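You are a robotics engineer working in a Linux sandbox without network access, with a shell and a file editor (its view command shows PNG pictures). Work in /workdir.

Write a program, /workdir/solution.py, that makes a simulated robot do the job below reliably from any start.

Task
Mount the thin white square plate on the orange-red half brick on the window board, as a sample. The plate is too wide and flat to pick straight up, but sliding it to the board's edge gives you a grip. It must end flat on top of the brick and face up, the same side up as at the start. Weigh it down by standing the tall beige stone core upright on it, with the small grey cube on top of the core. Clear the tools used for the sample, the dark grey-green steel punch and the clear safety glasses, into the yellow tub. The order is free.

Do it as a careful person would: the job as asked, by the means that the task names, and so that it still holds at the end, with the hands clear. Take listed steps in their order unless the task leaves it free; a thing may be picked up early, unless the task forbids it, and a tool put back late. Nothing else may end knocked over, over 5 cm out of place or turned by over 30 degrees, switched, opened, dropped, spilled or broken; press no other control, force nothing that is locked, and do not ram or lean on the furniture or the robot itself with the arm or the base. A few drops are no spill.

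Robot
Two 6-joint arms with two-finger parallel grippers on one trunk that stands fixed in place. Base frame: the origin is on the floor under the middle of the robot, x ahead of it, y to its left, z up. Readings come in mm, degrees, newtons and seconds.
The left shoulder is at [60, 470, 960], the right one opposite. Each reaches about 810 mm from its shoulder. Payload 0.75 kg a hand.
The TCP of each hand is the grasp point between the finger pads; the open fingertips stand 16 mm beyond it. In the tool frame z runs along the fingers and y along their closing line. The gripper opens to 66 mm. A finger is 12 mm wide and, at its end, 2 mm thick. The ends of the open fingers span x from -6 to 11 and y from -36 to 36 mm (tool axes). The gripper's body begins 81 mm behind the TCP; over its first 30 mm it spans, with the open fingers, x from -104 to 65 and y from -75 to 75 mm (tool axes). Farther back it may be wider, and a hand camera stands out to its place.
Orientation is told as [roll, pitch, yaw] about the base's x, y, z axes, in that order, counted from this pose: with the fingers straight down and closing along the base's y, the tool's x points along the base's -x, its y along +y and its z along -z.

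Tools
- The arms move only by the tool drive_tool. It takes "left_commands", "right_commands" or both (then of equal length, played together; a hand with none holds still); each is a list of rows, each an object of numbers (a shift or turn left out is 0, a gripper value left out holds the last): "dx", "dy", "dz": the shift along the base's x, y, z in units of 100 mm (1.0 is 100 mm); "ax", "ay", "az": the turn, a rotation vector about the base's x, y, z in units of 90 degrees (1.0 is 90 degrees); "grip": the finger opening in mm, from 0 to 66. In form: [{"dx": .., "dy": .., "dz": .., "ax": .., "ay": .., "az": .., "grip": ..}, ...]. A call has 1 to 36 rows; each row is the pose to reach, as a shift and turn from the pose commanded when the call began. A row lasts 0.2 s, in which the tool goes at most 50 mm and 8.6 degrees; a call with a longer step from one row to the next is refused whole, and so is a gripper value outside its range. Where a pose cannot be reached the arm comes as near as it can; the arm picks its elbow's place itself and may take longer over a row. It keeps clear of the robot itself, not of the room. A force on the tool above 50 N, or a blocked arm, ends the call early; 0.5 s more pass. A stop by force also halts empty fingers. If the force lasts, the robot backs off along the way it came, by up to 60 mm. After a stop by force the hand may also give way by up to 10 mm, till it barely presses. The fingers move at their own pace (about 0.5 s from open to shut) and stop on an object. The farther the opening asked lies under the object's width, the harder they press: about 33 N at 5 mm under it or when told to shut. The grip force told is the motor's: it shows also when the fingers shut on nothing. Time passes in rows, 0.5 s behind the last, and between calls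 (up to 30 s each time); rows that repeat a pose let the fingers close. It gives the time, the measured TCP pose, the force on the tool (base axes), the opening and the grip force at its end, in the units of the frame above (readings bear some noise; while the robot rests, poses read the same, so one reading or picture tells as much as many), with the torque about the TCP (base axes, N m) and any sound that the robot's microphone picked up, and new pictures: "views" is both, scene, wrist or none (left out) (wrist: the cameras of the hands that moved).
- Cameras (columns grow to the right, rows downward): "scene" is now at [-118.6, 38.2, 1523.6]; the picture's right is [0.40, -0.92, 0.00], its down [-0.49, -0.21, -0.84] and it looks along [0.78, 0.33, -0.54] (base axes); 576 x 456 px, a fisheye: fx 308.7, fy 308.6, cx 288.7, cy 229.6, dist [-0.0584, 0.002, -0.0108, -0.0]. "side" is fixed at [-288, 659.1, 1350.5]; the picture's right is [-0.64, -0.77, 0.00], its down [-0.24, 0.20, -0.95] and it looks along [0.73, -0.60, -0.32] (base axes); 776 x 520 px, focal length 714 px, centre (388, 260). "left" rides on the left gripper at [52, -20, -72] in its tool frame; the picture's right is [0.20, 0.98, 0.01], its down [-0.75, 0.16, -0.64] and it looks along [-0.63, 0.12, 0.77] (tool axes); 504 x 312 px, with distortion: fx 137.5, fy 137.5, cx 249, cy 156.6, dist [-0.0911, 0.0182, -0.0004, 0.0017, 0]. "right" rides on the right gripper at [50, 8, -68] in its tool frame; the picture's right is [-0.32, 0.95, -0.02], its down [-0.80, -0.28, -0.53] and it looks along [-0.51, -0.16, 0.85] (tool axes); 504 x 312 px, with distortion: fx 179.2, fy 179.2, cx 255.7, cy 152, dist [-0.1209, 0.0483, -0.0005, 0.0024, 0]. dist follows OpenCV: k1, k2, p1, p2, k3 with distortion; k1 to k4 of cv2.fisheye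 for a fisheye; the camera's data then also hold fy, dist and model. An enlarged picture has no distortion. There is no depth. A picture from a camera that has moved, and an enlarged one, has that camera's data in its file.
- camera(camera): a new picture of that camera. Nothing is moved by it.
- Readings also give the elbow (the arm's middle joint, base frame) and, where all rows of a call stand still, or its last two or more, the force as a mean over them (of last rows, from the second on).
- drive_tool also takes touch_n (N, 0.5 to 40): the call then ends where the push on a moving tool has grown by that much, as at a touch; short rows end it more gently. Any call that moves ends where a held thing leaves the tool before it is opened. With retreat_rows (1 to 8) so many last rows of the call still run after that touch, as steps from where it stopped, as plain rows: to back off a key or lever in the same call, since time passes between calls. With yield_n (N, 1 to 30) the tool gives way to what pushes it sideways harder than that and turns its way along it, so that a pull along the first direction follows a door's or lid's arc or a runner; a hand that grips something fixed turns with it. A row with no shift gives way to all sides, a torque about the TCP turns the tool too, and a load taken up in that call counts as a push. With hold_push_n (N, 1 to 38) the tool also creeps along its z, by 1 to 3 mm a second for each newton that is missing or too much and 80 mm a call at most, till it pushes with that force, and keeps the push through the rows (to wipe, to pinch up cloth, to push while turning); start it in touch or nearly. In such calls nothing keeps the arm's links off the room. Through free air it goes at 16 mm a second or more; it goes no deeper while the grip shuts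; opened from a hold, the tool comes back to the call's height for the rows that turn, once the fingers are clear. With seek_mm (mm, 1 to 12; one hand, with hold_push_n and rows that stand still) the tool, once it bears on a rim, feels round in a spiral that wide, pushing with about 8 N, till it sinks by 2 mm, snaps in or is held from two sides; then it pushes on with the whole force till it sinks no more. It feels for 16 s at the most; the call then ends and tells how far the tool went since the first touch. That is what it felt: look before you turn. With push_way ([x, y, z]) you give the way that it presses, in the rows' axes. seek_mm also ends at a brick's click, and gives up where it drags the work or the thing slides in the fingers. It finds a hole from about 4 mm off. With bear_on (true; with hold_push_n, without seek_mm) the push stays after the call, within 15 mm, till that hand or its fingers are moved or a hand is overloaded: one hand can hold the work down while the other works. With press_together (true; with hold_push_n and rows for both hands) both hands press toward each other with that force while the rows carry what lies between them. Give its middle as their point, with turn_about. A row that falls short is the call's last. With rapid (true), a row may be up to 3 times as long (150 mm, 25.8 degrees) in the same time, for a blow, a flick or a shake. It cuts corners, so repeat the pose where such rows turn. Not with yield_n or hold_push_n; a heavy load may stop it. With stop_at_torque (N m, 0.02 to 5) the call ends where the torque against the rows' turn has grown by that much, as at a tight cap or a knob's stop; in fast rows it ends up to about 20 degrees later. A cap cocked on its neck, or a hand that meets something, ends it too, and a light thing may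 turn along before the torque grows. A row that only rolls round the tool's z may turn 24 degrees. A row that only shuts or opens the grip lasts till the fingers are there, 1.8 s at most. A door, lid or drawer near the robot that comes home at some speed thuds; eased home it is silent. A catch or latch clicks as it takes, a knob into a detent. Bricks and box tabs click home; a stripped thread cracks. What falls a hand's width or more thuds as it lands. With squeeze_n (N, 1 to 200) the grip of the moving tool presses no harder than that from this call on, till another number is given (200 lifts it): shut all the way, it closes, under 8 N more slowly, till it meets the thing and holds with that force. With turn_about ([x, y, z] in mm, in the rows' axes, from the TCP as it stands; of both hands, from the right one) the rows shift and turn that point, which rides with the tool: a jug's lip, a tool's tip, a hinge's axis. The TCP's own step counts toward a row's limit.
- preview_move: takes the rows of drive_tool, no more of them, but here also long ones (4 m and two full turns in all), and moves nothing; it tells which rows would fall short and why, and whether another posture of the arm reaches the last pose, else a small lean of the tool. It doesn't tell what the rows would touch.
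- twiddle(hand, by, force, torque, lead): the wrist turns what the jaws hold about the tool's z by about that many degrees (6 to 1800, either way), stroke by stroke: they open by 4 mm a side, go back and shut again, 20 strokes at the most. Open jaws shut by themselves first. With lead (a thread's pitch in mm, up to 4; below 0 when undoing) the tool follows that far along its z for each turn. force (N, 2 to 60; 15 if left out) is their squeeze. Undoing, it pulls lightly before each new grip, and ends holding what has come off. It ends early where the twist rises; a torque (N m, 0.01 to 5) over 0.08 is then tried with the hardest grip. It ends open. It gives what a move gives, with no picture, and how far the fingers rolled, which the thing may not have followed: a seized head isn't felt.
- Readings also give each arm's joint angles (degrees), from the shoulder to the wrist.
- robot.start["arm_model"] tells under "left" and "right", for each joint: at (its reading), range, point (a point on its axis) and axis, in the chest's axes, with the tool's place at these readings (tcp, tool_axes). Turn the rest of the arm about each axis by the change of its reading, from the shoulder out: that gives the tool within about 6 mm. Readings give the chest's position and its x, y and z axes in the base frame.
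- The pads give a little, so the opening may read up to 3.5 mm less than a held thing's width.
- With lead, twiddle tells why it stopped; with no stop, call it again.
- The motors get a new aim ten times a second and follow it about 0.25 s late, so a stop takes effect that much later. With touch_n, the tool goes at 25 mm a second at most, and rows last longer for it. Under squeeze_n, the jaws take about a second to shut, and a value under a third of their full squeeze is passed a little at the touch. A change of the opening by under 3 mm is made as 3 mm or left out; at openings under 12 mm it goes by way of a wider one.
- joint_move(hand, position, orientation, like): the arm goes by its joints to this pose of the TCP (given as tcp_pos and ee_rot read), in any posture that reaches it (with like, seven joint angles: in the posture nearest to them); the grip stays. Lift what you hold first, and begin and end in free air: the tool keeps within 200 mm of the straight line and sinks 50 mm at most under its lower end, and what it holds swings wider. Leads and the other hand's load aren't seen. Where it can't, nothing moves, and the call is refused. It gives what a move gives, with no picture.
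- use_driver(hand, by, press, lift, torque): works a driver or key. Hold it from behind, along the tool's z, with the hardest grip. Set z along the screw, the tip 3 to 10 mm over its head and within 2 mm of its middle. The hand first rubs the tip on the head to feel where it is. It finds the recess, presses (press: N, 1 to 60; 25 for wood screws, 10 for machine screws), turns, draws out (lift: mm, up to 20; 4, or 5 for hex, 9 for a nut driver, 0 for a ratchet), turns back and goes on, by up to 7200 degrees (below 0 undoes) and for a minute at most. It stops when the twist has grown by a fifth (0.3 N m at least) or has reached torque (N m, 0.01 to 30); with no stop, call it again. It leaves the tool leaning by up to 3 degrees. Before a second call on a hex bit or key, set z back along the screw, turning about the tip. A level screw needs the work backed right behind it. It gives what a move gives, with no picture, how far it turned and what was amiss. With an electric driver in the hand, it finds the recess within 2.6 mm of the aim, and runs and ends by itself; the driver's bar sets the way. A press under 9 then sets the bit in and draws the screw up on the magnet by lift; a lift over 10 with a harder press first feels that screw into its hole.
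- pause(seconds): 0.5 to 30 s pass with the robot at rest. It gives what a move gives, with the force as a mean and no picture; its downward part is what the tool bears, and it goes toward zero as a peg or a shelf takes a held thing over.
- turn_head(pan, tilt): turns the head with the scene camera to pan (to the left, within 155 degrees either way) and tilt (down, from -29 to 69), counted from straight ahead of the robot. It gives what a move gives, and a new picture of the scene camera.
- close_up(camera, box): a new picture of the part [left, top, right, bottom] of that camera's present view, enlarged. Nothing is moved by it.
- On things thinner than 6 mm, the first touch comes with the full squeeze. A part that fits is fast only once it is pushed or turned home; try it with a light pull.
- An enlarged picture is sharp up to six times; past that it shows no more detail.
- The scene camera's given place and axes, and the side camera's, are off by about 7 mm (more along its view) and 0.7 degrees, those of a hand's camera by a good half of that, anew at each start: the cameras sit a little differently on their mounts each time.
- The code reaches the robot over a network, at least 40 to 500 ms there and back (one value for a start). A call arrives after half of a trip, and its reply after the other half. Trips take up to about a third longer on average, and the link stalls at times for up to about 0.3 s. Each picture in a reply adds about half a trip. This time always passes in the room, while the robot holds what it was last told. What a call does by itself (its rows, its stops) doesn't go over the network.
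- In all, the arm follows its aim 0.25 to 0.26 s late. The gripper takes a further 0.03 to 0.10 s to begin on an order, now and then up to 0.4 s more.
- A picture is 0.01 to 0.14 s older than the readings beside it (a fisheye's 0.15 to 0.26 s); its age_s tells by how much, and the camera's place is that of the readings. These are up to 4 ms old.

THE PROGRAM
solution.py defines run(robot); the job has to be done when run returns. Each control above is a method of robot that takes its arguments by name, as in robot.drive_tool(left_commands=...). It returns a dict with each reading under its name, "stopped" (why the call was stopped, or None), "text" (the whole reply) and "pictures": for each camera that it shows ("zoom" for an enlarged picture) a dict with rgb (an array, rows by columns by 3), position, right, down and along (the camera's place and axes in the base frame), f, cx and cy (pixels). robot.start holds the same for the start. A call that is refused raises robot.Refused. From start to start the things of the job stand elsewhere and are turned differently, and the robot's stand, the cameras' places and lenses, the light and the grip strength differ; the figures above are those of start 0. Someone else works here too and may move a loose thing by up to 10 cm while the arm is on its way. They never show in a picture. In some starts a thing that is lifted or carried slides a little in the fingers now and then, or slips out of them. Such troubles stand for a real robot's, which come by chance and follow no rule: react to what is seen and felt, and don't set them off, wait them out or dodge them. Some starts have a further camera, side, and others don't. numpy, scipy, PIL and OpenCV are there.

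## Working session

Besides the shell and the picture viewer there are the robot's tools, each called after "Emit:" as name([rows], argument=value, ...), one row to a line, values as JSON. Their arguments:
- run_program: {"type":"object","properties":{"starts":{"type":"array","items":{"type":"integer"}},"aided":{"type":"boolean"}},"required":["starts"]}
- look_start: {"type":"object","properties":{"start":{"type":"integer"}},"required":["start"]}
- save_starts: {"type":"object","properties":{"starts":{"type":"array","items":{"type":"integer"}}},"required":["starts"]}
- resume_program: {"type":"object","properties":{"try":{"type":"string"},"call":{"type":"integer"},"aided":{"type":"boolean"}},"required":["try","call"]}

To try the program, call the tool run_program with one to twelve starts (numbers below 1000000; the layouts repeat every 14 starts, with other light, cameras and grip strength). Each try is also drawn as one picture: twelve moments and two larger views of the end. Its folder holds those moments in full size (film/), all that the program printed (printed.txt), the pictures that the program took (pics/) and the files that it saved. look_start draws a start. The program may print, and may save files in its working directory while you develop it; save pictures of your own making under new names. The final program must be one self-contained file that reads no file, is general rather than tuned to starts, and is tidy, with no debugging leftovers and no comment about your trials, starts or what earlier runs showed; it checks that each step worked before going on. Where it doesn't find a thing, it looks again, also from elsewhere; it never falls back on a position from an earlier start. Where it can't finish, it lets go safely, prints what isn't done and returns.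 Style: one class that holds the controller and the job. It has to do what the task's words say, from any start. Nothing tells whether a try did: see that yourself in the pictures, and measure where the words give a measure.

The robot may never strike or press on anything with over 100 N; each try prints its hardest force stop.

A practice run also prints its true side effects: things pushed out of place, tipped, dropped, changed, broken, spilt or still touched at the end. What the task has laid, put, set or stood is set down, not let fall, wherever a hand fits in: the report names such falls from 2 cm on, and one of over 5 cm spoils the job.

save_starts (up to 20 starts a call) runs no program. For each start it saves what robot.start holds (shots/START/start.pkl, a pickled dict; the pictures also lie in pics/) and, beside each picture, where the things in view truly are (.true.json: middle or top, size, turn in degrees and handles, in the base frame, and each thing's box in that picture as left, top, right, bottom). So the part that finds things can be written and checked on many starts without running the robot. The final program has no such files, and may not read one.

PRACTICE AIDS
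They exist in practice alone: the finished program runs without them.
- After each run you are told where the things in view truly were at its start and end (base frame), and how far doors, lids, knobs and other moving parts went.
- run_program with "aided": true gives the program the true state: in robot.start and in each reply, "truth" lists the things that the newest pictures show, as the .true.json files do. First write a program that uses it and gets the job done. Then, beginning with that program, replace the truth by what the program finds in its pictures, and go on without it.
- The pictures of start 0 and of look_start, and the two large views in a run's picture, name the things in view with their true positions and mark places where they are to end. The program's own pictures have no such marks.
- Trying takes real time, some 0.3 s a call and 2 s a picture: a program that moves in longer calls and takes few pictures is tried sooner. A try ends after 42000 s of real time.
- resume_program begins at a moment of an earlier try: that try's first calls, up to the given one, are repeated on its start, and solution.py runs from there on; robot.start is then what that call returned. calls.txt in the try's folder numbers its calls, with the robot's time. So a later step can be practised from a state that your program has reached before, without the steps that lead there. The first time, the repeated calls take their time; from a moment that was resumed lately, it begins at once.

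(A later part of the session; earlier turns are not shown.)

```bash
cd /workdir && cat src/p0_head.py src/p1_geom.py
```

```text
"""Mounts the plate on the brick, weighs it down with core and cube, and clears the tools away.

Lengths are in mm and angles in degrees. Poses are 4 x 4 matrices in the base frame, or stacks of
them. A thing's frame lies in its middle. The board's frame lies in the right front corner of its
top, with x toward the window and y along the front edge.
"""
import itertools

import cv2
import numpy as np
from scipy.optimize import least_squares
from scipy.sparse.csgraph import dijkstra
from scipy.spatial import ConvexHull
from scipy.spatial.transform import Rotation

X, Y, Z = range(3)

# The arms.
SIDES = {"left": -1, "right": 1}
SHOULDERS = {"left": (60, 470, 960), "right": (60, -470, 960)}
UPPER_ARM, FOREARM, HAND = (59.55, 0, 300), 300, 199.7
JOINT_LIMITS = np.array([[-150, -95, 17, -173, 8, -173], [150, 69, 168, 173, 125, 173]])
JOINT_LEVERS = np.array([9, 9, 7, 3, 3.5, 2])
FOLDED = np.array([0.0, -35, 100, 0, 105, 0])
FULL_OPENING = 66
FINGERTIP = 16
PAD_X = 2.5
REST_X, REST_Z = 160, 1150
OWN_TABLE = (-600, -620, 700), (180, 620, 836)
# The gravity torque in N m against which a shoulder is still sure to rise.
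MOST_STRAIN = 10.3
# First guess of each joint's lag while its angle falls and rises: at no load, and per N m.
LAGS = np.array([[(0.17, 0), (0.4, 0.35), (0.3, 0.2), (0.3, 0.7), (0.4, 1.0), (0.5, 0)],
                 [(-0.17, 0), (-0.3, 0.08), (-0.2, 0.07), (-0.3, 0.7), (-0.4, 1.0), (-0.5, 0)]])

# The room, as boxes in the board's frame.
USUAL_BOARD_HEIGHT = 865
BOARD_DEPTH, WORK_SPAN = 255, (60, 860)
ROOM = {"board": ((0, -150, -600), (500, 1150, 0)),
        "window": ((254, -150, -50), (600, 1200, 1200)),
        "right wall": ((40, -1200, -600), (600, 40, 1200)),
        "right reveal": ((170, -150, -50), (600, 90, 1200)),
        "left wall": ((40, 1060, -600), (600, 2000, 1200)),
        "laser level": ((20, 840, -50), (300, 1100, 290))}
UNSURVEYED = (-10, 0, 0), (300, 1100, 150)

# The things: size, weight in kg, and colour with its spread. A colour is log(red / green),
# log(blue / green) and log(green), each less the board's.
SIZES = {"tub": (149, 149, 130), "brick": (70, 100, 62), "plate": (86, 86, 9),
         "core": (56, 56, 145), "punch": (182, 24, 21), "glasses": (132, 37, 38),
         "cube": (40, 40, 40)}
WEIGHTS = {"plate": 0.06, "core": 0.63, "punch": 0.35, "glasses": 0.03, "cube": 0.13}
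COLOURS = {"tub": ((0.15, -0.66, 0.05), (0.08, 0.25, 0.6)),
           "brick": ((0.35, -0.33, 0.05), (0.1, 0.15, 0.45)),
           "plate": ((-0.03, 0.08, 0.75), (0.08, 0.1, 0.35)),
           "core": ((0.08, -0.15, 0.15), (0.06, 0.08, 0.45)),
           "punch": ((-0.09, 0.04, -0.2), (0.05, 0.07, 0.35)),
           "glasses": ((-0.06, 0.1, 0.3), (0.05, 0.08, 0.5)),
           "cube": ((-0.03, 0.02, -0.05), (0.05, 0.07, 0.4))}
TUB_FOOT_RADIUS, TUB_WALL = 61, 3
# Half of the least turn that leaves a thing looking the same, and the rolls at which it can rest.
SWINGS = {"tub": 0, "brick": 90, "plate": 45, "core": 90, "punch": 180, "glasses": 180, "cube": 45}
ROLLS = {"core": (0, 90), "glasses": (0, 90, 180, 270)}
TOOLS = "punch", "glasses"
SUPPORTS = {"plate": "brick", "core": "plate", "cube": "core"}
# The opening before a grip, the least width of a good grip, and its force in N.
GRIPS = {"plate": (66, 3, 200), "core": (66, 48, 200), "punch": (40, 15, 200),
         "glasses": (51, 14, 15), "cube": (62, 33, 25)}

ORDER = TOOLS + tuple(SUPPORTS)
DRAG_OPENING, DRAG_FORCE = 28, 9
RELAY_SPOT = 110, 390
MOST_TRIES = 10

# The finder.
GOOD_SCORE, FAIR_SCORE, POOR_SCORE, NEUTRAL_SCORE = 0.33, 0.28, 0.2, 0.13
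SCORE_FACTORS = {"glasses": 0.82}
EDGE_BINS = 12
UNSEEN = 0.2


class Job:
    """The controller of both arms, with its eyes, and the job that they do."""

    class Setback(Exception):
        """A step didn't go as planned."""

    def __init__(self, robot):
        self.robot = robot
        self.reading = robot.start
        self.head_picture = robot.start["pictures"]["scene"]
        self.mounts = {hand: np.linalg.inv(self.read_pose(hand))
                       @ self.told_pose(robot.start["pictures"][hand]) for hand in SIDES}
        self.mount_errors = {camera: np.eye(4) for camera in ("scene", *SIDES)}
        self.joint_errors = {hand: np.zeros(6) for hand in SIDES}
        self.base_errors = {hand: np.eye(4) for hand in SIDES}
        self.aims = {hand: self.read_pose(hand) for hand in SIDES}
        self.lags = {hand: LAGS.copy() for hand in SIDES}
        self.goals = {hand: self.read_joints(hand) for hand in SIDES}
        self.slack = {hand: np.ones(6) for hand in SIDES}
        self.trim = np.zeros(3)
        self.edge_models = {name: self.edge_model(name) for name in SIZES}
        self.board = self.shift(z=USUAL_BOARD_HEIGHT)
        self.board_colours = {}
        self.things = {}
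        self.held = {}
        self.hands = list(SIDES)
        self.cleared = {}
        self.dropped = {}
        self.last_grip = None
        self.nudges = 0
        self.tries = 0
        self.tub_places = {}

    # ---------------------------------------------------------------- geometry

    @staticmethod
    def turn(axis, degrees):
        angle = np.radians(degrees)
        pose = np.tile(np.eye(4), np.shape(angle) + (1, 1))
        i, j = (axis + 1) % 3, (axis + 2) % 3
        pose[..., i, i] = pose[..., j, j] = np.cos(angle)
        pose[..., j, i], pose[..., i, j] = np.sin(angle), -np.sin(angle)
        return pose

    @staticmethod
    def shift(x=0.0, y=0.0, z=0.0):
        offset = np.stack(np.broadcast_arrays(x, y, z), -1)
        pose = np.tile(np.eye(4), offset.shape[:-1] + (1, 1))
        pose[..., :3, 3] = offset
        return pose

    @staticmethod
    def make_pose(position, rotation):
        pose = np.eye(4)
        pose[:3, :3], pose[:3, 3] = rotation.as_matrix(), position
        return pose

    @staticmethod
    def apply(pose, points):
        return np.asarray(points) @ np.swapaxes(pose[..., :3, :3], -1, -2) + pose[..., None, :3, 3]

    @staticmethod
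    def combinations(*values):
        return [axis.ravel() for axis in np.meshgrid(*values, indexing="ij")]

    @staticmethod
    def corners(low, high):
        return np.array(list(itertools.product(*zip(low, high))), float)

    @staticmethod
    def corner(side, other_side, opposite):
        """The angle between two sides of a triangle."""
        cosine = (side ** 2 + other_side ** 2 - opposite ** 2) / (2 * side * other_side + 1e-9)
        return np.degrees(np.arccos(np.clip(cosine, -1, 1)))

    @staticmethod
    def rod(start, end, radius, end_radius=None, sides=8):
        """The corners of a prism or cone between two points."""
        along = np.subtract(end, start) / np.linalg.norm(np.subtract(end, start))
        across = np.cross(along, (0, 0, 1) if abs(along[Z]) < 0.9 else (1, 0, 0))
        across /= np.linalg.norm(across)
        angles = np.arange(sides)[:, None] * 2 * np.pi / sides
        ring = np.cos(angles) * across + np.sin(angles) * np.cross(along, across)
        return np.vstack([start + ring * radius, end + ring * (end_radius or radius)])

    def link_poses(self, hand, joints):
        """The frames of upper arm, forearm, wrist and tool."""
        q, side = np.moveaxis(joints, -1, 0), SIDES[hand]
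        base = self.base_errors[hand] @ self.shift(*SHOULDERS[hand])
        upper = base @ self.turn(Z, side * q[0]) @ self.turn(Y, q[1])
        fore = upper @ self.shift(*UPPER_ARM) @ self.turn(Y, q[2] - 90)
        wrist = fore @ self.shift(FOREARM) @ self.turn(X, side * q[3]) @ self.turn(Y, q[4])
        tool = wrist @ self.shift(HAND) @ self.turn(X, side * q[5]) @ self.turn(Y, 90)
        return upper, fore, wrist, tool

    def tool_pose(self, hand, joints):
        return self.link_poses(hand, joints)[-1]

    def joints_for(self, hand, pose):
        """Inverse kinematics with the elbow up. Out of reach, the elbow comes out straight."""
        pose = np.linalg.inv(self.base_errors[hand]) @ pose
        wrist = pose[..., :3, 3] - HAND * pose[..., :3, Z] - SHOULDERS[hand]
        reach, upper = np.linalg.norm(wrist, axis=-1), np.linalg.norm(UPPER_ARM)
        waist = np.degrees(np.arctan2(wrist[..., Y], wrist[..., X]))
        rise = np.degrees(np.arcsin(wrist[..., Z] / reach))
        upright = np.degrees(np.arctan2(UPPER_ARM[Z], UPPER_ARM[X]))
        shoulder = upright - rise - self.corner(reach, upper, FOREARM)
        dip = self.corner(reach, FOREARM, upper) - rise
        rest = self.turn(Y, -dip) @ self.turn(Z, -waist) @ pose @ self.turn(Y, -90)
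        roll = np.degrees(np.arctan2(rest[..., 1, 0], -rest[..., 2, 0]))
        pitch = np.degrees(np.arccos(np.clip(rest[..., 0, 0], -1, 1)))
        spin = np.degrees(np.arctan2(rest[..., 0, 1], rest[..., 0, 2]))
        side = SIDES[hand]
        return np.stack([side * waist, shoulder, dip + 90 - shoulder, side * roll, pitch,
                         side * spin], -1)

    def read_pose(self, hand):
        angles = Rotation.from_euler("xyz", self.reading[f"{hand}_ee_rot"], degrees=True)
        return self.make_pose(self.reading[f"{hand}_tcp_pos"], angles) @ self.turn(Y, 180)

    def read_joints(self, hand):
        return self.joints_for(hand, self.base_errors[hand] @ self.read_pose(hand))

    def joints(self, hand):
        """The true joint angles, as far as they are known."""
        return self.read_joints(hand) + self.joint_errors[hand]

    def tool(self, hand):
        return self.tool_pose(hand, self.joints(hand))

    def opening(self, hand):
        return self.reading[f"{hand}_gripper_width"]

    def arm_parts(self, hand, opening):
        """The arm as blocks of eight corners, each with the number of its link; fingers first."""
        def finger(side, near, far):
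            return np.array([(PAD_X + x * width / 2, side * (opening / 2 + y * thickness), z)
                             for x in (-1, 1) for y in (0, 1) for z, width, thickness in (near, far)])

        tip, knuckle, root = (FINGERTIP, 9, 3), (-44, 38, 29), (-70, 40, 29)
        lens = self.mounts[hand][:3, 3]
        blocks = [finger(side, *ends) for ends in ((knuckle, tip), (root, knuckle)) for side in (-1, 1)]
        blocks += [self.corners((-28, -72, -100), (32, 72, -70)),
                   self.corners((-112, -22, -138), (-30, 22, -97)),
                   self.corners(lens - (14, 13, 24), lens + (17, 13, 8)),
                   self.corners((-28, -25, -140), (28, 25, -100))]
        return [(3, block) for block in blocks] + [
            (2, self.corners((-22, -28, -22), (70, 28, 42))),
            (1, self.corners((-25, -32, -28), (290, 32, 28))),
            (0, self.corners((-25, -45, 0), (70, 45, 325)))]
```

```bash
cd /workdir && cat src/p2_see.py src/p3_move.py
```

```text
    # ---------------------------------------------------------------- pictures

    def told_pose(self, picture):
        axes = np.array([picture["right"], picture["down"], picture["along"]]).T
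        return self.make_pose(picture["position"], Rotation.from_matrix(axes))

    @staticmethod
    def lens(f, cx, cy):
        return np.array([[f, 0, cx], [0, f, cy], [0, 0, 1.0]])

    def camera_pose(self, view):
        """Where a view was truly taken from, as far as the calibration tells."""
        camera = view["camera"]
        pose = view["mount"] @ self.mount_errors[camera]
        if camera in SIDES:
            pose = self.tool_pose(camera, view["joints"] + self.joint_errors[camera]) @ pose
        return pose

    def project(self, view, points):
        rays = self.apply(np.linalg.inv(self.camera_pose(view)), points) @ view["lens"].T
        return np.clip(rays[..., :2] / np.maximum(rays[..., 2:], 1), -9999, 9999)

    def unproject(self, view, pixels, height):
        pose = self.camera_pose(view)
        rays = np.c_[pixels, np.ones(len(pixels))] @ np.linalg.inv(view["lens"]).T @ pose[:3, :3].T
        return pose[:3, 3] + rays * (height - pose[Z, 3]) / rays[:, 2:]

    def covered(self, view, blocks, rim):
        """The pixels of a view that convex blocks cover, with a rim round them."""
        mask = np.zeros(view["rgb"].shape[:2], np.uint8)
        for block in blocks:
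            hull = cv2.convexHull(self.project(view, block).round().astype(np.int32))
            cv2.fillConvexPoly(mask, hull, 1)
        return cv2.dilate(mask, np.ones((2 * rim + 1, 2 * rim + 1))) > 0

    def scene_view(self, points):
        """Close-ups of the head camera that take in the points, joined into one picture."""
        head = self.head_picture
        local = self.apply(np.linalg.inv(self.told_pose(head) @ self.mount_errors["scene"]), points)
        rays = local[:, :2] / local[:, 2:]
        pixels = cv2.fisheye.distortPoints(rays[None], self.lens(head["f"], head["cx"], head["cy"]),
                                           np.array(head["dist"], float))[0]
        limit = np.array(head["rgb"].shape[1::-1]) - 1
        low, high = np.clip(pixels.min(0), 0, limit), np.clip(pixels.max(0), 0, limit)
        count = max(1, round((high[0] - low[0]) / (0.45 * head["f"])))
        cuts = np.linspace(low[0], high[0], count + 1)
        tiles = []
        for left, right in zip(cuts, cuts[1:]):
            box = max(left - 4, 0), low[1], min(right + 4, limit[0]), high[1]
            reply = self.robot.close_up(camera="scene", box=[int(side) for side in box])
            tiles.append(reply["pictures"]["zoom"])
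        return self.join(tiles, rays)

    def join(self, tiles, rays):
        f = np.clip(max(tile["f"] for tile in tiles), 1100, 1500)
        lens, size = self.lens(f, *(-f * rays.min(0))), (f * np.ptp(rays, axis=0)).astype(int)
        rgb, seen = np.zeros((size[1], size[0], 3), np.uint8), np.zeros(size[::-1], bool)
        for tile in tiles:
            warp = (lens @ np.linalg.inv(self.lens(tile["f"], tile["cx"], tile["cy"])))[:2]
            inside = cv2.warpAffine(np.ones(tile["rgb"].shape[:2]), warp, size) > 0.999
            rgb[inside] = cv2.warpAffine(np.asarray(tile["rgb"], np.uint8), warp, size)[inside]
            seen |= inside
        view = {"camera": "scene", "mount": self.told_pose(tiles[0]), "lens": lens, "rgb": rgb}
        for hand in SIDES:
            links = self.link_poses(hand, self.joints(hand))
            parts = self.arm_parts(hand, self.opening(hand))
            seen &= ~self.covered(view, [self.apply(links[link], block) for link, block in parts], 3)
        return {**view, "seen": seen}

    def hand_view(self, hand):
        """A new picture of a hand's camera, redrawn without distortion."""
        picture = self.robot.camera(camera=hand)["pictures"][hand]
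        rgb, lens = np.asarray(picture["rgb"], np.uint8), self.lens(220, 300, 220)
        maps = cv2.initUndistortRectifyMap(
            self.lens(picture["f"], picture["cx"], picture["cy"]),
            np.array(picture.get("dist", np.zeros(5)), float), None, lens, (600, 440), cv2.CV_32FC1)
        view = {"camera": hand, "mount": self.mounts[hand], "lens": lens,
                "joints": self.read_joints(hand),
                "rgb": cv2.remap(rgb, *maps, cv2.INTER_CUBIC)}
        seen = cv2.remap(np.ones(rgb.shape[:2]), *maps, cv2.INTER_LINEAR) > 0.999
        fingers = [self.apply(self.tool(hand), block)
                   for _, block in self.arm_parts(hand, self.opening(hand))[:2]]
        return {**view, "seen": seen & ~self.covered(view, fingers, 5)}

    def plan_view(self, view, frame, xs, ys):
        """What a view shows of a level plane, as seen from above, and where it shows it."""
        x, y = np.meshgrid(xs, ys, indexing="ij")
        points = self.apply(frame, np.dstack([x, y, np.zeros_like(x)]))
        pixels = self.project(view, points).astype(np.float32)
        seen = cv2.remap(view["seen"].astype(np.uint8), pixels, None, cv2.INTER_NEAREST) > 0
        return cv2.remap(view["rgb"], pixels, None, cv2.INTER_CUBIC), seen

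    # ---------------------------------------------------------------- keeping clear

    @staticmethod
    def surface_points(block, spacing):
        block = block.reshape(2, 2, 2, 3)
        lengths = [np.linalg.norm(np.diff(block, axis=axis), axis=-1).max() for axis in range(3)]
        weights = [np.linspace((1, 0), (0, 1), int(length / spacing) + 2) for length in lengths]
        grid = np.einsum("ai,bj,ck,ijkl->abcl", *weights, block)
        outer = np.ones(grid.shape[:3], bool)
        outer[1:-1, 1:-1, 1:-1] = False
        return grid[outer]

    def tub_content(self):
        return {name: self.tub_floor() @ pose for name, pose in self.cleared.items()
                if "tub" in self.things}

    def obstacles(self, ignore=()):
        """Name, pose and half size of all that an arm may meet."""
        boxes = [("table", np.eye(4), OWN_TABLE)] + [(name, self.board, ROOM[name]) for name in ROOM]
        if not self.things:
            boxes.append(("things", self.board, UNSURVEYED))
        found = [(name, frame @ self.shift(*np.mean(box, 0)), np.ptp(box, axis=0) / 2)
                 for name, frame, box in boxes]
        found += [(name, pose, np.array(SIZES[name]) / 2)
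                  for name, pose in {**self.things, **self.tub_content()}.items()]
        return [obstacle for obstacle in found if obstacle[0] not in ignore]

    def gap(self, poses, points, obstacles, enough=40):
        """For each pose, the least distance from its points to the obstacles, up to enough."""
        gaps = np.full(len(poses), float(enough))
        middle = points.mean(0)
        radius = np.linalg.norm(points - middle, axis=1).max()
        for name, pose, half in obstacles:
            local = np.linalg.inv(pose) @ poses
            near = self.distance(name, half, self.apply(local, [middle]))[:, 0] - radius < gaps
            if near.any():
                distances = self.distance(name, half, self.apply(local[near], points))
                gaps[near] = np.minimum(gaps[near], distances.min(1))
        return gaps

    @staticmethod
    def distance(name, half, points):
        """The signed distance of points in an obstacle's frame from its surface."""
        x, y, z = np.moveaxis(points, -1, 0)
        if name == "core":
            beyond = [np.hypot(x, y) - half[X]]
        elif name == "punch":
            beyond = [np.abs(x) - half[X], np.hypot(y, z) - np.interp(x, (-91, -52), (3, 12))]
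        elif name == "tub":
            radius = np.interp(z, (-half[Z], half[Z]), (TUB_FOOT_RADIUS, half[X]))
            beyond = [np.abs(np.hypot(x, y) - radius + TUB_WALL / 2) - TUB_WALL / 2]
        else:
            beyond = [np.abs(x) - half[X], np.abs(y) - half[Y]]
        beyond = np.array(beyond + [np.abs(z) - half[Z]])
        return np.sqrt((np.maximum(beyond, 0) ** 2).sum(0)) + np.minimum(beyond.max(0), 0)

    def thing_points(self, name):
        if name == "glasses":
            half = np.array(SIZES[name]) / 2
            return self.surface_points(self.corners(-half, half), 12)
        points = self.edge_models[name][0]
        return points[::len(points) // 250 + 1]

    def leeway(self, hand, joints):
        """How far postures are from the nearest joint limit."""
        angles = joints - self.joint_errors[hand]
        return np.minimum(angles - JOINT_LIMITS[0], JOINT_LIMITS[1] - angles).min(-1)

    def clearance(self, hand, joints, opening=None, touching=()):
        """The room round the arm in each posture. Fingers and load may be touching some obstacles."""
        links, everything, others = self.link_poses(hand, joints), self.obstacles(), self.obstacles(touching)
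        parts = self.arm_parts(hand, self.opening(hand) if opening is None else opening)
        gaps = [self.gap(links[3], self.surface_points(block, 9), others) for _, block in parts[:2]]
        for link, block in parts[2:]:
            spacing, padding = (16, 2) if link == 3 else (30, 10)
            points = self.surface_points(block, spacing)
            gaps.append(self.gap(links[link], points, everything, 40 + padding) - padding)
        if hand in self.held and opening is None:
            name, in_hand = self.held[hand]
            gaps.append(self.gap(links[3] @ in_hand, self.thing_points(name), others))
        return np.min(gaps, 0)

    @staticmethod
    def difference(start, end):
        """The shift and the turn, as a rotation vector, that lead from poses to other poses."""
        turn = end[..., :3, :3] @ np.swapaxes(start[..., :3, :3], -1, -2)
        return end[..., :3, 3] - start[..., :3, 3], Rotation.from_matrix(turn).as_rotvec(degrees=True)

    def line(self, start, end, spacing=8):
        """Poses along the straight way between two poses."""
        offset, turn = self.difference(start, end)
        count = int(max(np.linalg.norm(offset), 3 * np.linalg.norm(turn)) / spacing) + 2
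        shares = np.linspace(0, 1, count)[:, None]
        poses = self.shift(*(start[:3, 3] + shares * offset).T)
        poses[:, :3, :3] = Rotation.from_rotvec(shares * turn, degrees=True).as_matrix() @ start[:3, :3]
        return poses

    def between(self, hand, start, end):
        """Postures from one to another: a load goes straight if it can, else by the joints."""
        if hand in self.held:
            line = self.line(*self.tool_pose(hand, np.array([start, end])))
            path = np.vstack([start, self.postures(hand, line[1:-1], start, self.load(hand)), end])
            if np.abs(np.diff(path, axis=0)).max() < 12 and self.leeway(hand, path).min() > 0:
                return path
        return np.linspace(start, end, int(np.abs((end - start) * JOINT_LEVERS).sum() / 14) + 2)

    def vias(self, hand, ends):
        """Clear postures to pass between two others: raised, drawn back or folded ones."""
        direct = self.between(hand, *ends)
        anchors = self.tool_pose(hand, direct[[0, len(direct) // 2, -1]])
        back, up = self.combinations((-80, -40, 0, 50, 110, 180), (0, 30, 70, 130, 200))
        poses = [*(self.shift(-back, 0, up)[:, None] @ anchors), anchors @ self.shift(z=-70)]
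        vias = self.postures(hand, np.vstack(poses), ends[0], self.load(hand))
        if hand not in self.held:
            folded = np.tile(FOLDED, (16, 1))
            folded[:, 0], folded[:, 5] = self.combinations((*ends[:, 0], 45, 80),
                                                           (*ends[:, 5], 0, 120))
            vias = np.vstack([vias, folded])
        vias = vias[self.leeway(hand, vias) > 4]
        return vias[self.clearance(hand, vias) > 10]

    def too_heavy(self, hand, path):
        """Tells whether the shoulder would have to rise on a path where it can't."""
        strained = self.strain(hand, path[1:], self.load(hand)) > MOST_STRAIN + 0.2
        return np.minimum(np.diff(path[:, 1]), 0)[strained].sum() < -0.7

    def route(self, hand, goal):
        """The legs of a short, clear way to a posture. A load stays over the board if it can."""
        ends = np.array([self.goal(hand), goal])
        nodes, at_ends = np.vstack([ends, self.vias(hand, ends)]), self.clearance(hand, ends)
        beyond = np.maximum(40 - self.on_board(self.tool_pose(hand, nodes))[:, X], 0)
        tolls, legs = 30 + 5 * beyond * (hand in self.held), {}
        for margin in (25, 12, 4) if at_ends[1] > -3 else ():
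            costs = np.linalg.norm((nodes[:, None] - nodes) * JOINT_LEVERS, axis=-1) + tolls
            while True:
                lengths, previous = dijkstra(costs, indices=0, return_predecessors=True)
                if np.isinf(lengths[1]):
                    break
                chain = [1]
                while chain[0] != 0:
                    chain.insert(0, previous[chain[0]])
                pairs = list(zip(chain, chain[1:]))
                for pair in pairs:
                    if pair not in legs:
                        leg = self.between(hand, *nodes[list(pair)])
                        legs[pair] = leg, self.clearance(hand, leg)
                    leg, room = legs[pair]
                    away = np.linalg.norm((leg[:, None] - ends) * JOINT_LEVERS, axis=-1)
                    needed = np.minimum((at_ends - 2 + margin * away / 250).min(1), margin)
                    if (room < needed).any() or self.too_heavy(hand, leg):
                        costs[pair] = np.inf
                        break
                else:
                    return [legs[pair][0] for pair in pairs]
        raise self.Setback(f"the {hand} arm has no clear way")

    # ---------------------------------------------------------------- moving

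    def load(self, hand):
        return self.held[hand][0] if hand in self.held else None

    def joint_loads(self, hand, joints, load):
        """For each joint, 1 and gravity's torque about it in N m: what its lag depends on."""
        upper, fore, wrist, tool = self.link_poses(hand, joints)
        masses = [(0.9, fore), (0.8, wrist), (0.35 + WEIGHTS.get(load, 0), tool)]
        axes = [(upper, Y, 0), (upper, Y, 1), (fore, Y, 1), (fore, X, SIDES[hand]), (wrist, Y, 1),
                (tool, Z, 0)]
        loads = np.ones(np.shape(joints) + (2,))
        for joint, (link, axis, sign) in enumerate(axes):
            lever = sum(mass * (at - link)[..., :3, 3] for mass, at in masses[joint // 2:])
            torque = np.cross(lever, (0, 0, -9.81e-3))
            loads[..., joint, 1] = sign * (torque * link[..., :3, axis]).sum(-1)
        return loads

    def strain(self, hand, joints, load):
        return self.joint_loads(hand, joints, load)[..., 1, 1]

    def postures(self, hand, poses, start, load):
        """Joint angles for tool poses, coming from a start with a load.

        Where the shoulder would have to rise and can't, the hand swings about the vertical instead.
        """
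        joints = self.joints_for(hand, poses)
        stuck = (self.strain(hand, start, load) > MOST_STRAIN) & (joints[..., 1] < start[..., 1])
        if not stuck.any():
            return joints
        local = np.linalg.inv(self.base_errors[hand]) @ poses
        tcp, along = local[..., :3, 3] - SHOULDERS[hand], HAND * local[..., :3, Z]
        elbow = self.turn(Y, start[..., 1])[..., :3, :3] @ UPPER_ARM
        drop = np.clip((elbow - tcp + along)[..., Z], -FOREARM, FOREARM)
        crook = self.corner(*np.linalg.norm([tcp[..., :2], along[..., :2]], axis=-1),
                            elbow[..., X] + np.sqrt(FOREARM ** 2 - drop ** 2))
        bearing = self.heading(tcp) + SIDES[hand] * np.sign(start[..., 3] - 15) * crook
        place = self.shift(*np.moveaxis(poses[..., :3, 3], -1, 0))
        swung = place @ self.turn(Z, bearing - self.heading(along)) @ np.linalg.inv(place) @ poses
        return np.where(stuck[..., None], self.joints_for(hand, swung), joints)

    def send(self, hand, aims, **options):
        """Commands tool poses in turn, with more rows where a step is too long for one."""
        poses = [self.aims[hand]]
        for aim in aims:
            offset, turn = self.difference(poses[-1], aim)
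            too_long = np.linalg.norm(offset) > 49 or np.linalg.norm(turn) > 8
            poses += list(self.line(poses[-1], aim, 22)[1:]) if too_long else [aim]
        poses = np.array(poses[1:])
        while len(poses):
            offsets, turns = self.difference(self.aims[hand], poses[:36])
            fits = np.linalg.norm(np.diff(turns, axis=0), axis=1) < 8.5
            count = 1 + int(np.cumprod(fits).sum())
            rows = [dict(zip(("dx", "dy", "dz", "ax", "ay", "az"), map(float, row)))
                    for row in np.c_[offsets / 100, turns / 90][:count]]
            self.aims[hand], poses = poses[count - 1], poses[count:]
            self.drive(hand, rows, **options)

    def drive(self, hand, rows, **options):
        self.reading = self.robot.drive_tool(**{f"{hand}_commands": rows}, **options)
        if self.reading["stopped"]:
            self.aims[hand], self.goals[hand] = self.read_pose(hand), self.read_joints(hand)
            raise self.Setback(f"the {hand} arm was stopped: {self.reading['stopped']}")

    def goal(self, hand):
        """The posture that an arm was last meant to take."""
        return self.goals[hand] + self.joint_errors[hand]

    def follow(self, hand, path, pace):
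        """Moves along postures at up to pace mm a row, aiming ahead by each joint's lag.

        A joint's slack goes from 0, while its angle falls, to 1, while it rises.
        """
        offsets, turns = self.difference(*self.tool_pose(hand, np.array([path[:-1], path[1:]])))
        steps = np.max([np.linalg.norm(offsets, axis=1), 5.5 * np.linalg.norm(turns, axis=1),
                        4 * np.abs(np.diff(path, axis=0)).max(1)], 0)
        marks = np.r_[0, np.cumsum(steps + 1e-6)]
        times = np.linspace(0, 1, int(1.5 * marks[-1] / pace) + 3)[1:]
        eased = marks[-1] * times ** 2 * (3 - 2 * times)
        targets = np.transpose([np.interp(eased, marks, angles) for angles in path.T])
        slack, loads, aims = self.slack[hand], self.joint_loads(hand, targets, self.load(hand)), []
        for target, load in zip(targets - self.joint_errors[hand], loads):
            slack[:] = np.clip(slack + (target - self.goals[hand]) * JOINT_LEVERS / 1.2, 0, 1)
            falling, rising = (self.lags[hand] * load).sum(-1)
            aims.append(target - falling - slack * (rising - falling))
            self.goals[hand] = target
        poses = self.shift(*self.trim) @ self.tool_pose(hand, np.array(aims))
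        self.send(hand, np.linalg.inv(self.base_errors[hand]) @ poses)

    def learn_lags(self, hand):
        """Corrects the lags by what the arm, in free air, misses its goal by."""
        loads, slack = self.joint_loads(hand, self.goal(hand), self.load(hand)), self.slack[hand]
        miss = np.clip(self.joints(hand) - self.goal(hand), -1.5, 1.5) * [slack == 0, slack == 1]
        self.lags[hand] += 0.5 * loads * (miss / (loads ** 2).sum(1))[..., None]

    def miss(self, hand, pose):
        offset, turn = self.difference(self.tool(hand), pose)
        return np.linalg.norm(offset) + np.linalg.norm(turn)

    def glide(self, hand, pose, pace=10):
        """Moves the tool straight to a pose."""
        start = self.goal(hand)
        line = self.line(self.tool_pose(hand, start), pose)
        path = np.vstack([start, self.postures(hand, line[1:], start, self.load(hand))])
        if np.abs(np.diff(path, axis=0)).max() > 25:
            raise self.Setback(f"the {hand} arm can't go straight there")
        self.follow(hand, path, pace)

    def close_in(self, hand, poses):
        """Glides through poses, trimming its aim by what it misses them by."""
        for pose in poses:
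            for _ in range(3):
                self.glide(hand, pose)
                miss = (pose - self.tool(hand))[:3, 3]
                self.trim = np.clip(self.trim + 0.75 * miss, -12, 12)
                left = np.linalg.norm([miss[X], miss[Y], min(miss[Z], 0)])
                if left < 2.5:
                    break
            if left > 7:
                raise self.Setback(f"something is in the {hand} hand's way")

    @staticmethod
    def overtravel(hand, pose, force):
        """How far below a pose the soft arm has to aim to press down with a force in N."""
        reach = np.linalg.norm(pose[..., :2, 3] - SHOULDERS[hand][:2], axis=-1)
        return 1.5 + force * (reach / 640) ** 2

    def feel(self, hand, pose, above=7, below=16):
        """Lowers the tool in small steps from above a pose till it bears on something."""
        self.close_in(hand, self.shift(z=np.array([above + 11, above])) @ pose)
        firm = self.overtravel(hand, pose, 3.5)
        for height in np.arange(above, -below - firm, -max(0.7 * firm, 2.5))[1:]:
            self.glide(hand, self.shift(z=height) @ pose)
            reached = self.tool(hand)[Z, 3] - pose[Z, 3]
            if reached - height > firm + (2 if reached > 3 else 0):
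                return
        raise self.Setback(f"the {hand} hand met nothing to bear on")

    def travel(self, hand, pose):
        """Moves the tool to a pose by a clear way."""
        self.trim = np.zeros(3)
        for leg in self.route(hand, self.postures(hand, pose, self.goal(hand), self.load(hand))):
            self.follow(hand, leg, 24 if hand in self.held else 40)
            self.learn_lags(hand)

    def set_fingers(self, hand, opening, **options):
        self.drive(hand, [{"grip": float(opening)}] * 2, **options)

    def rest_pose(self, hand):
        return (self.shift(REST_X, SHOULDERS[hand][Y], REST_Z) @ self.turn(Z, -70 * SIDES[hand])
                @ self.turn(Y, 180))

    def reset_aim(self, hand):
        """Commands the present aim outright, so that later rows count from a known pose."""
        aim = self.aims[hand]
        angles = Rotation.from_matrix((aim @ self.turn(Y, 180))[:3, :3]).as_euler("xyz", degrees=True)
        self.reading = self.robot.joint_move(
            hand=hand, position=aim[:3, 3].tolist(), orientation=angles.tolist(),
            like=list(self.reading[f"{hand}_joint angles"]))

    def draw_back(self, hand):
        """Brings a hand to rest while the room is unknown: toward the trunk first, then sideways."""
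        tool = self.tool(hand)
        self.glide(hand, self.shift(REST_X - tool[X, 3], 0, REST_Z - tool[Z, 3]) @ tool, 40)
        self.reset_aim(hand)
        self.glide(hand, self.rest_pose(hand), 40)

    def rest(self, hand):
        if self.miss(hand, self.rest_pose(hand)) > 40:
            self.travel(hand, self.rest_pose(hand))
            self.reset_aim(hand)
```

```bash
cd /workdir && cat src/p5_find.py
```

```text
    # ---------------------------------------------------------------- finding things

    def convex_parts(self, name):
        half = np.array(SIZES[name]) / 2
        if name == "tub":
            return [self.rod((0, 0, -half[Z]), (0, 0, half[Z]), TUB_FOOT_RADIUS, half[X], 48)]
        if name == "core":
            return [self.rod((0, 0, -half[Z]), (0, 0, half[Z]), half[X], sides=32)]
        if name == "punch":
            return [self.rod((-50, 0, 0), (78, 0, 0), 12, sides=6),
                    self.rod((-91, 0, 0), (-52, 0, 0), 2.5, 11, 6),
                    self.rod((82, 0, 0), (91, 0, 0), 11, sides=6)]
        if name == "glasses":
            bow = [(-66, -2), (-40, -16.5), (40, -16.5), (66, -2)]
            wires = [(2.2, [(x, y, 16) for x, y in bow]),
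                     (2.2, [(66, -2, 15), (-30, 15, 0.5), (-50, 17, -17)]),
                     (2.2, [(-66, -2, 15), (30, 9.5, 1.5), (50, 11.5, -16)]),
                     (0.4, [(-66, -2, 13)] + [(x, y, -18.5) for x, y in bow] + [(66, -2, 13)])]
            return [self.rod(a, b, radius) for radius, line in wires for a, b in zip(line, line[1:])]
        bevel = {"brick": 4, "plate": 1}.get(name, 0)
        return [np.vstack([self.corners(-inner, inner) for inner in half - bevel * (1 - np.eye(3))])]

    def edge_model(self, name):
        """Points on a thing's edges, each with the edge's direction and its two faces' normals."""
        samples = []
        for part in self.convex_parts(name):
            hull = ConvexHull(part)
            for face, neighbours in enumerate(hull.neighbors):
                for corner, other in enumerate(neighbours):
                    normals = hull.equations[[face, other], :3]
                    start, end = part[np.delete(hull.simplices[face], corner)]
                    length = np.linalg.norm(end - start)
                    if face < other and normals[0] @ normals[1] < 0.9999:
                        count = int(length / (1.5 if name == "punch" and length < 60 else 4))
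                        samples += [(start + (end - start) * (i + 0.5) / count,
                                     (end - start) / length, *normals) for i in range(count)]
        return np.swapaxes(samples, 0, 1)

    def outline(self, name, pose, view):
        """The edge points that a view would show of a thing, their direction bins, inner points."""
        points, directions, first, second = self.edge_models[name]
        to_eye = (np.linalg.inv(pose) @ self.camera_pose(view))[:3, 3] - points
        facing = (first * to_eye).sum(1) > 0, (second * to_eye).sum(1) > 0
        sharp = ((first * second).sum(1) < 0.3) & (name != "glasses")
        shown = (facing[0] != facing[1]) | (facing[0] & sharp)
        if name == "punch":
            shown[sharp] = np.where(np.abs(first[:, X]) < 0.9, *facing)[sharp]
        edge = self.apply(pose, points[shown])
        step = self.project(view, edge + directions[shown] @ pose[:3, :3].T) - self.project(view, edge)
        bins = np.round(np.arctan2(step[:, 1], step[:, 0]) / np.pi * EDGE_BINS).astype(int)
        inner = np.transpose(self.combinations(*[(-0.3, 0, 0.3)] * 3)) * SIZES[name]
        if name == "glasses":
            inner[:, Y] = -16.5
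        if name == "punch":
            inner = inner * (1.05, 1, 1) + (14, 0, 0)
        return edge, bins % EDGE_BINS, self.apply(pose, inner)

    @staticmethod
    def log_image(rgb, blur):
        return np.log(cv2.GaussianBlur(rgb.astype(np.float32), (0, 0), blur) + 8)

    def edge_maps(self, view):
        """For each direction, how clearly a straight edge runs through each pixel, from 0 to 1."""
        if "edges" not in view:
            image = self.log_image(view["rgb"], 0.6)
            image = 2 * image - image.mean(2, keepdims=True)
            rows, columns = np.mgrid[-8:9, -8:9]
            maps = []
            for angle in np.arange(EDGE_BINS) * np.pi / EDGE_BINS:
                along = columns * np.cos(angle) + rows * np.sin(angle)
                across = rows * np.cos(angle) - columns * np.sin(angle)
                halves = []
                for middle in (-3.5, 3.5):
                    kernel = across * np.exp(-across ** 2 / 1.6 - (along - middle) ** 2 / 8)
                    kernel -= np.abs(kernel) * kernel.sum() / np.abs(kernel).sum()
                    halves.append(cv2.filter2D(image, -1, 2 * kernel / np.abs(kernel).sum()))
                maps.append(np.sqrt(np.maximum(np.einsum("ijk,ijk->ij", *halves) / 3, 0)))
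            maps = np.maximum(np.array(maps) - 0.7 * np.roll(maps, EDGE_BINS // 2, 0), 0)
            view["edges"] = maps / (maps + 0.1)
        return view["edges"]

    def evidence(self, name, view, hidden):
        """Edge maps and the thing's colour map; hidden pixels speak neither for nor against it."""
        image = self.log_image(view["rgb"], 1.5) - self.board_colours[view["camera"]]
        usual, spread = np.float32(COLOURS[name])
        tones = cv2.transform(image, np.array([(1, -1, 0), (0, -1, 1), (0, 1, 0)]))
        colour = 1 / (1 + (((tones - usual) / spread) ** 2).mean(2) ** 2)
        if name == "punch":
            green = np.uint8(np.clip(128 - 500 * (tones[..., 0] + tones[..., 1]), 0, 255))
            excess = cv2.blur(np.float32(green), (5, 5)) - cv2.medianBlur(green, 151)
            colour = np.sqrt(colour) * np.clip((excess - 8) / 22, 0, 1)
        maps = np.concatenate([self.edge_maps(view), colour[None]], dtype=np.float32)
        seen = cv2.erode((view["seen"] & ~hidden).astype(np.uint8), np.ones((5, 5)), borderValue=0) > 0
        maps[:-1, ~seen], maps[-1, ~seen] = UNSEEN, 0.5
        return view, maps, seen

    def rate(self, name, pose, offsets, evidence, most=200):
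        """How well the pictures bear out the thing at a pose, shifted by each of the offsets."""
        pose, offsets = self.shift(*offsets.mean(0)) @ pose, offsets - offsets.mean(0)
        total = 0
        for view, maps, _ in evidence:
            edge, bins, inner = self.outline(name, pose, view)
            every = len(edge) // most + 1
            edge, bins, inner = edge[::every], bins[::every], inner[::2]
            camera = view["lens"] @ np.linalg.inv(self.camera_pose(view))[:3]
            base = np.float32(np.vstack([edge, inner]) @ camera[:, :3].T + camera[:, 3]).T
            u, v, depth = base[:, None] + np.float32(camera[:, :3] @ offsets.T)[:, :, None]
            depth = np.maximum(depth, 1)
            columns = np.clip(u / depth + 0.5, 0, maps.shape[2] - 1).astype(np.int32)
            rows = np.clip(v / depth + 0.5, 0, maps.shape[1] - 1).astype(np.int32)
            layers = np.r_[bins, np.full(len(inner), EDGE_BINS)].astype(np.int32)
            values = maps.take((layers * maps.shape[1] + rows) * maps.shape[2] + columns)
            sharpness = values[:, :len(edge)].sum(1) / max(len(edge), 1)
            total += sharpness * (0.3 + 0.7 * values[:, len(edge):].mean(1))
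        return total / len(evidence) * SCORE_FACTORS.get(name, 1)

    def refine(self, name, pose, evidence, frame, steps=(1.5, 0.4)):
        """The best pose nearby, shifted in the frame's x and y and turned about its z."""
        radius = np.linalg.norm(SIZES[name]) / 2
        for step in steps:
            offsets = np.transpose(self.combinations(*[np.arange(-4, 5) * step] * 2)) @ frame[:3, :2].T
            turned = self.turned(name, pose, frame, np.degrees(np.arange(-3, 4) * step / radius))
            scores = np.array([self.rate(name, each, offsets, evidence) for each in turned])
            i, j = np.unravel_index(scores.argmax(), scores.shape)
            pose = self.shift(*offsets[j]) @ turned[i]
        return scores.max(), pose

    @staticmethod
    def turned(name, pose, frame, angles):
        """A thing's pose turned on the spot about the frame's z, unless that changes nothing."""
        if name in ("tub", "core") and abs(pose[:3, Z] @ frame[:3, Z]) > 0.99:
            return pose[None]
        poses = np.tile(pose, (len(angles), 1, 1))
        turns = Rotation.from_rotvec(np.outer(angles, frame[:3, Z]), degrees=True)
        poses[:, :3, :3] = turns.as_matrix() @ pose[:3, :3]
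        return poses

    def search(self, name, pose, evidence, frame, reach, swing):
        """The best score and pose within reach along the frame's x and y, and swing about its z."""
        coarse = [(view, np.array([cv2.dilate(layer, np.ones((5, 5))) for layer in maps]), seen)
                  for view, maps, seen in evidence]
        y, x = self.combinations(*[np.arange(-far, far + 1, 4) for far in reach[::-1]])
        offsets = np.c_[x, y] @ frame[:3, :2].T
        count = int(np.radians(swing) * np.linalg.norm(SIZES[name]) / 10) + 1
        turned = self.turned(name, pose, frame, np.linspace(-swing, swing, 2 * count + 1))
        strips = np.array_split(offsets, int(reach[1] / 80) + 1)
        scores = np.array([np.concatenate([self.rate(name, each, strip, coarse, 50) for strip in strips])
                           for each in turned])
        best_turn, best = scores.argmax(0), scores.max(0)
        found = []
        while len(found) < 4 + 2 * len(strips) and best.max() > 0.7 * scores.max():
            j = best.argmax()
            guess = self.shift(*offsets[j]) @ turned[best_turn[j]]
            guesses = self.turned(name, guess, frame, (0, 180) if swing >= 180 else (0,))
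            found += [self.refine(name, each, evidence, frame, (1.5,)) for each in guesses]
            best[np.linalg.norm(offsets - offsets[j], axis=1) < 9] = 0
        return self.refine(name, max(found, key=lambda each: each[0])[1], evidence, frame, (1.0, 0.3))

    def height_of(self, name, pose):
        """How far a thing's middle is above its lowest point."""
        return -(np.vstack(self.convex_parts(name)) @ pose[..., Z, :3, None]).min((-2, -1))

    def top_of(self, name):
        """A level frame in the middle of a thing's top."""
        pose = self.things[name]
        return self.shift(*pose[:3, 3]) @ self.shift(z=self.height_of(name, pose))

    def on_board(self, pose):
        return (np.linalg.inv(self.board) @ pose)[..., :3, 3]

    def hidden_by(self, view, things):
        blocks = [self.apply(pose, np.vstack(self.convex_parts(name))) for name, pose in things.items()]
        return self.covered(view, blocks, 1)

    def find(self, name, views, found):
        """The best score and pose of a thing anywhere on the board or on its support."""
        evidence = [self.evidence(name, view, self.hidden_by(view, found)) for view in views]
        middle = self.board @ self.shift(BOARD_DEPTH / 2, np.mean(WORK_SPAN))
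        reach, results = (BOARD_DEPTH / 2, np.ptp(WORK_SPAN) / 2 - 30), []
        support = found.get(SUPPORTS.get(name))
        if support is not None:
            rise = self.height_of(SUPPORTS[name], support) + SIZES[name][Z] / 2
            bare = [self.evidence(name, view, np.zeros_like(view["seen"])) for view in views]
            score, pose = self.search(name, self.shift(*support[:3, 3]) @ self.shift(z=rise), bare,
                                      self.board, (36, 36), SWINGS[name])
            if name == "plate" or self.on_board(support)[Z] > self.height_of(SUPPORTS[name], support) + 20:
                results.append((0.85 * score, pose))
        for roll in ROLLS.get(name, (0,)):
            attitude = self.turn(X, roll)
            pose = middle @ self.shift(z=self.height_of(name, attitude)) @ attitude
            results.append(self.search(name, pose, evidence, self.board, reach, SWINGS[name]))
            if max(score for score, _ in results) > 1.4 * GOOD_SCORE:
                break
        return max(results, key=lambda result: result[0])

    def evidence_near(self, name, pose, views):
        """Evidence for a thing near a pose, hidden where other things are nearer to the camera."""
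        loads = {held: self.tool(hand) @ at for hand, (held, at) in self.held.items()}
        others = {other: at for other, at in {**self.things, **loads}.items() if other != name}
        evidence = []
        for view in views:
            eye = self.camera_pose(view)
            nearer = {other: at for other, at in others.items()
                      if np.linalg.norm((at - eye)[:3, 3]) < np.linalg.norm((pose - eye)[:3, 3])}
            evidence.append(self.evidence(name, view, self.hidden_by(view, nearer)))
        return evidence

    def confirm(self, name, pose, evidence, hidden_score=1.05 * GOOD_SCORE):
        """The score and best fit of a thing near a pose. What no view shows gets the hidden score."""
        score, pose = self.refine(name, pose, evidence, self.board)
        shown = 0
        for view, _, seen in evidence:
            pixels = self.project(view, self.outline(name, pose, view)[0])
            columns, rows = np.clip(pixels, 0, np.array(seen.shape[::-1]) - 1).astype(int).T
            shown += seen[rows, columns].mean()
        total = score * len(evidence) - NEUTRAL_SCORE * (len(evidence) - shown)
        return (total + hidden_score * max(1 - shown, 0)) / max(shown, 1), pose

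    def board_view(self):
        space = self.corners((-60, WORK_SPAN[0], 0), (BOARD_DEPTH, WORK_SPAN[1], 260))
        return self.scene_view(self.apply(self.board, space))

    def locate(self, name, views, found):
        """The best score and pose of a thing: where it was last, or anywhere else."""
        guesses = [(self.find(name, views, found)[1], POOR_SCORE)]
        if name in self.things:
            guesses.append((self.things[name], GOOD_SCORE))
        options = [self.confirm(name, guess, self.evidence_near(name, guess, views), hidden_score)
                   for guess, hidden_score in guesses]
        return max([(score * (self.on_board(pose)[X] > 0), pose) for score, pose in options],
                   key=lambda option: option[0])

    def survey(self):
        """Finds all things outside the tub, with the arms at rest; if need be, from the hands."""
        for hand in SIDES:
            self.rest(hand)
        views, found = [self.board_view()], {}
        for name in SIZES:
            score, pose = self.locate(name, views[:1], found)
            if score < GOOD_SCORE and name not in self.cleared:
                views += [] if views[1:] else self.views_from_hands(2)
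                score, pose = self.locate(name, views, found)
            if score > (1.15 * GOOD_SCORE if name in self.cleared else FAIR_SCORE):
                found[name] = pose
                self.cleared.pop(name, None)
        self.cleared.update({name: pose for name, pose in self.dropped.items() if name not in found})
        self.things, self.dropped = found, {}

    def has_moved(self, name, views, doubt=True):
        """Tells whether the views show a thing better at another place nearby, and notes that."""
        pose = self.things[name]
        evidence = self.evidence_near(name, pose, views)
        score, _ = self.confirm(name, pose, evidence)
        if score > GOOD_SCORE and not doubt:
            return False
        across = self.shift(*self.board[:3, X] * (BOARD_DEPTH / 2 - self.on_board(pose)[X])) @ pose
        _, rival = self.search(name, across, evidence, self.board, (BOARD_DEPTH / 2, 110), SWINGS[name])
        rival_score, rival = self.confirm(name, rival, evidence, NEUTRAL_SCORE)
        if np.linalg.norm((rival - pose)[:3, 3]) > 12 and rival_score > max(GOOD_SCORE, 1.15 * score):
            self.things[name] = rival
            return True
        if doubt and score < POOR_SCORE:
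            raise self.Setback(f"lost sight of the {name}")
        return False

    def look_again(self, name, views):
        """Tells whether someone has moved any of the things. The named one has to be in sight."""
        moved = [self.has_moved(other, views, other == name) for other in self.things]
        return any(moved)

    def refit_load(self, hand, views):
        """Finds how the held thing has slid or swung between the pads."""
        name, in_hand = self.held[hand]
        tool = self.tool(hand)
        evidence = self.evidence_near(name, tool @ in_hand, views)
        pads = tool @ self.turn(X, 90)
        score, pose = self.refine(name, tool @ in_hand, evidence, pads, (0.8, 0.3))
        rival_score, rival = self.search(name, tool @ in_hand, evidence, pads, (24, 24), 30)
        self.held[hand] = name, np.linalg.inv(tool) @ (rival if rival_score > 1.2 * score else pose)
```

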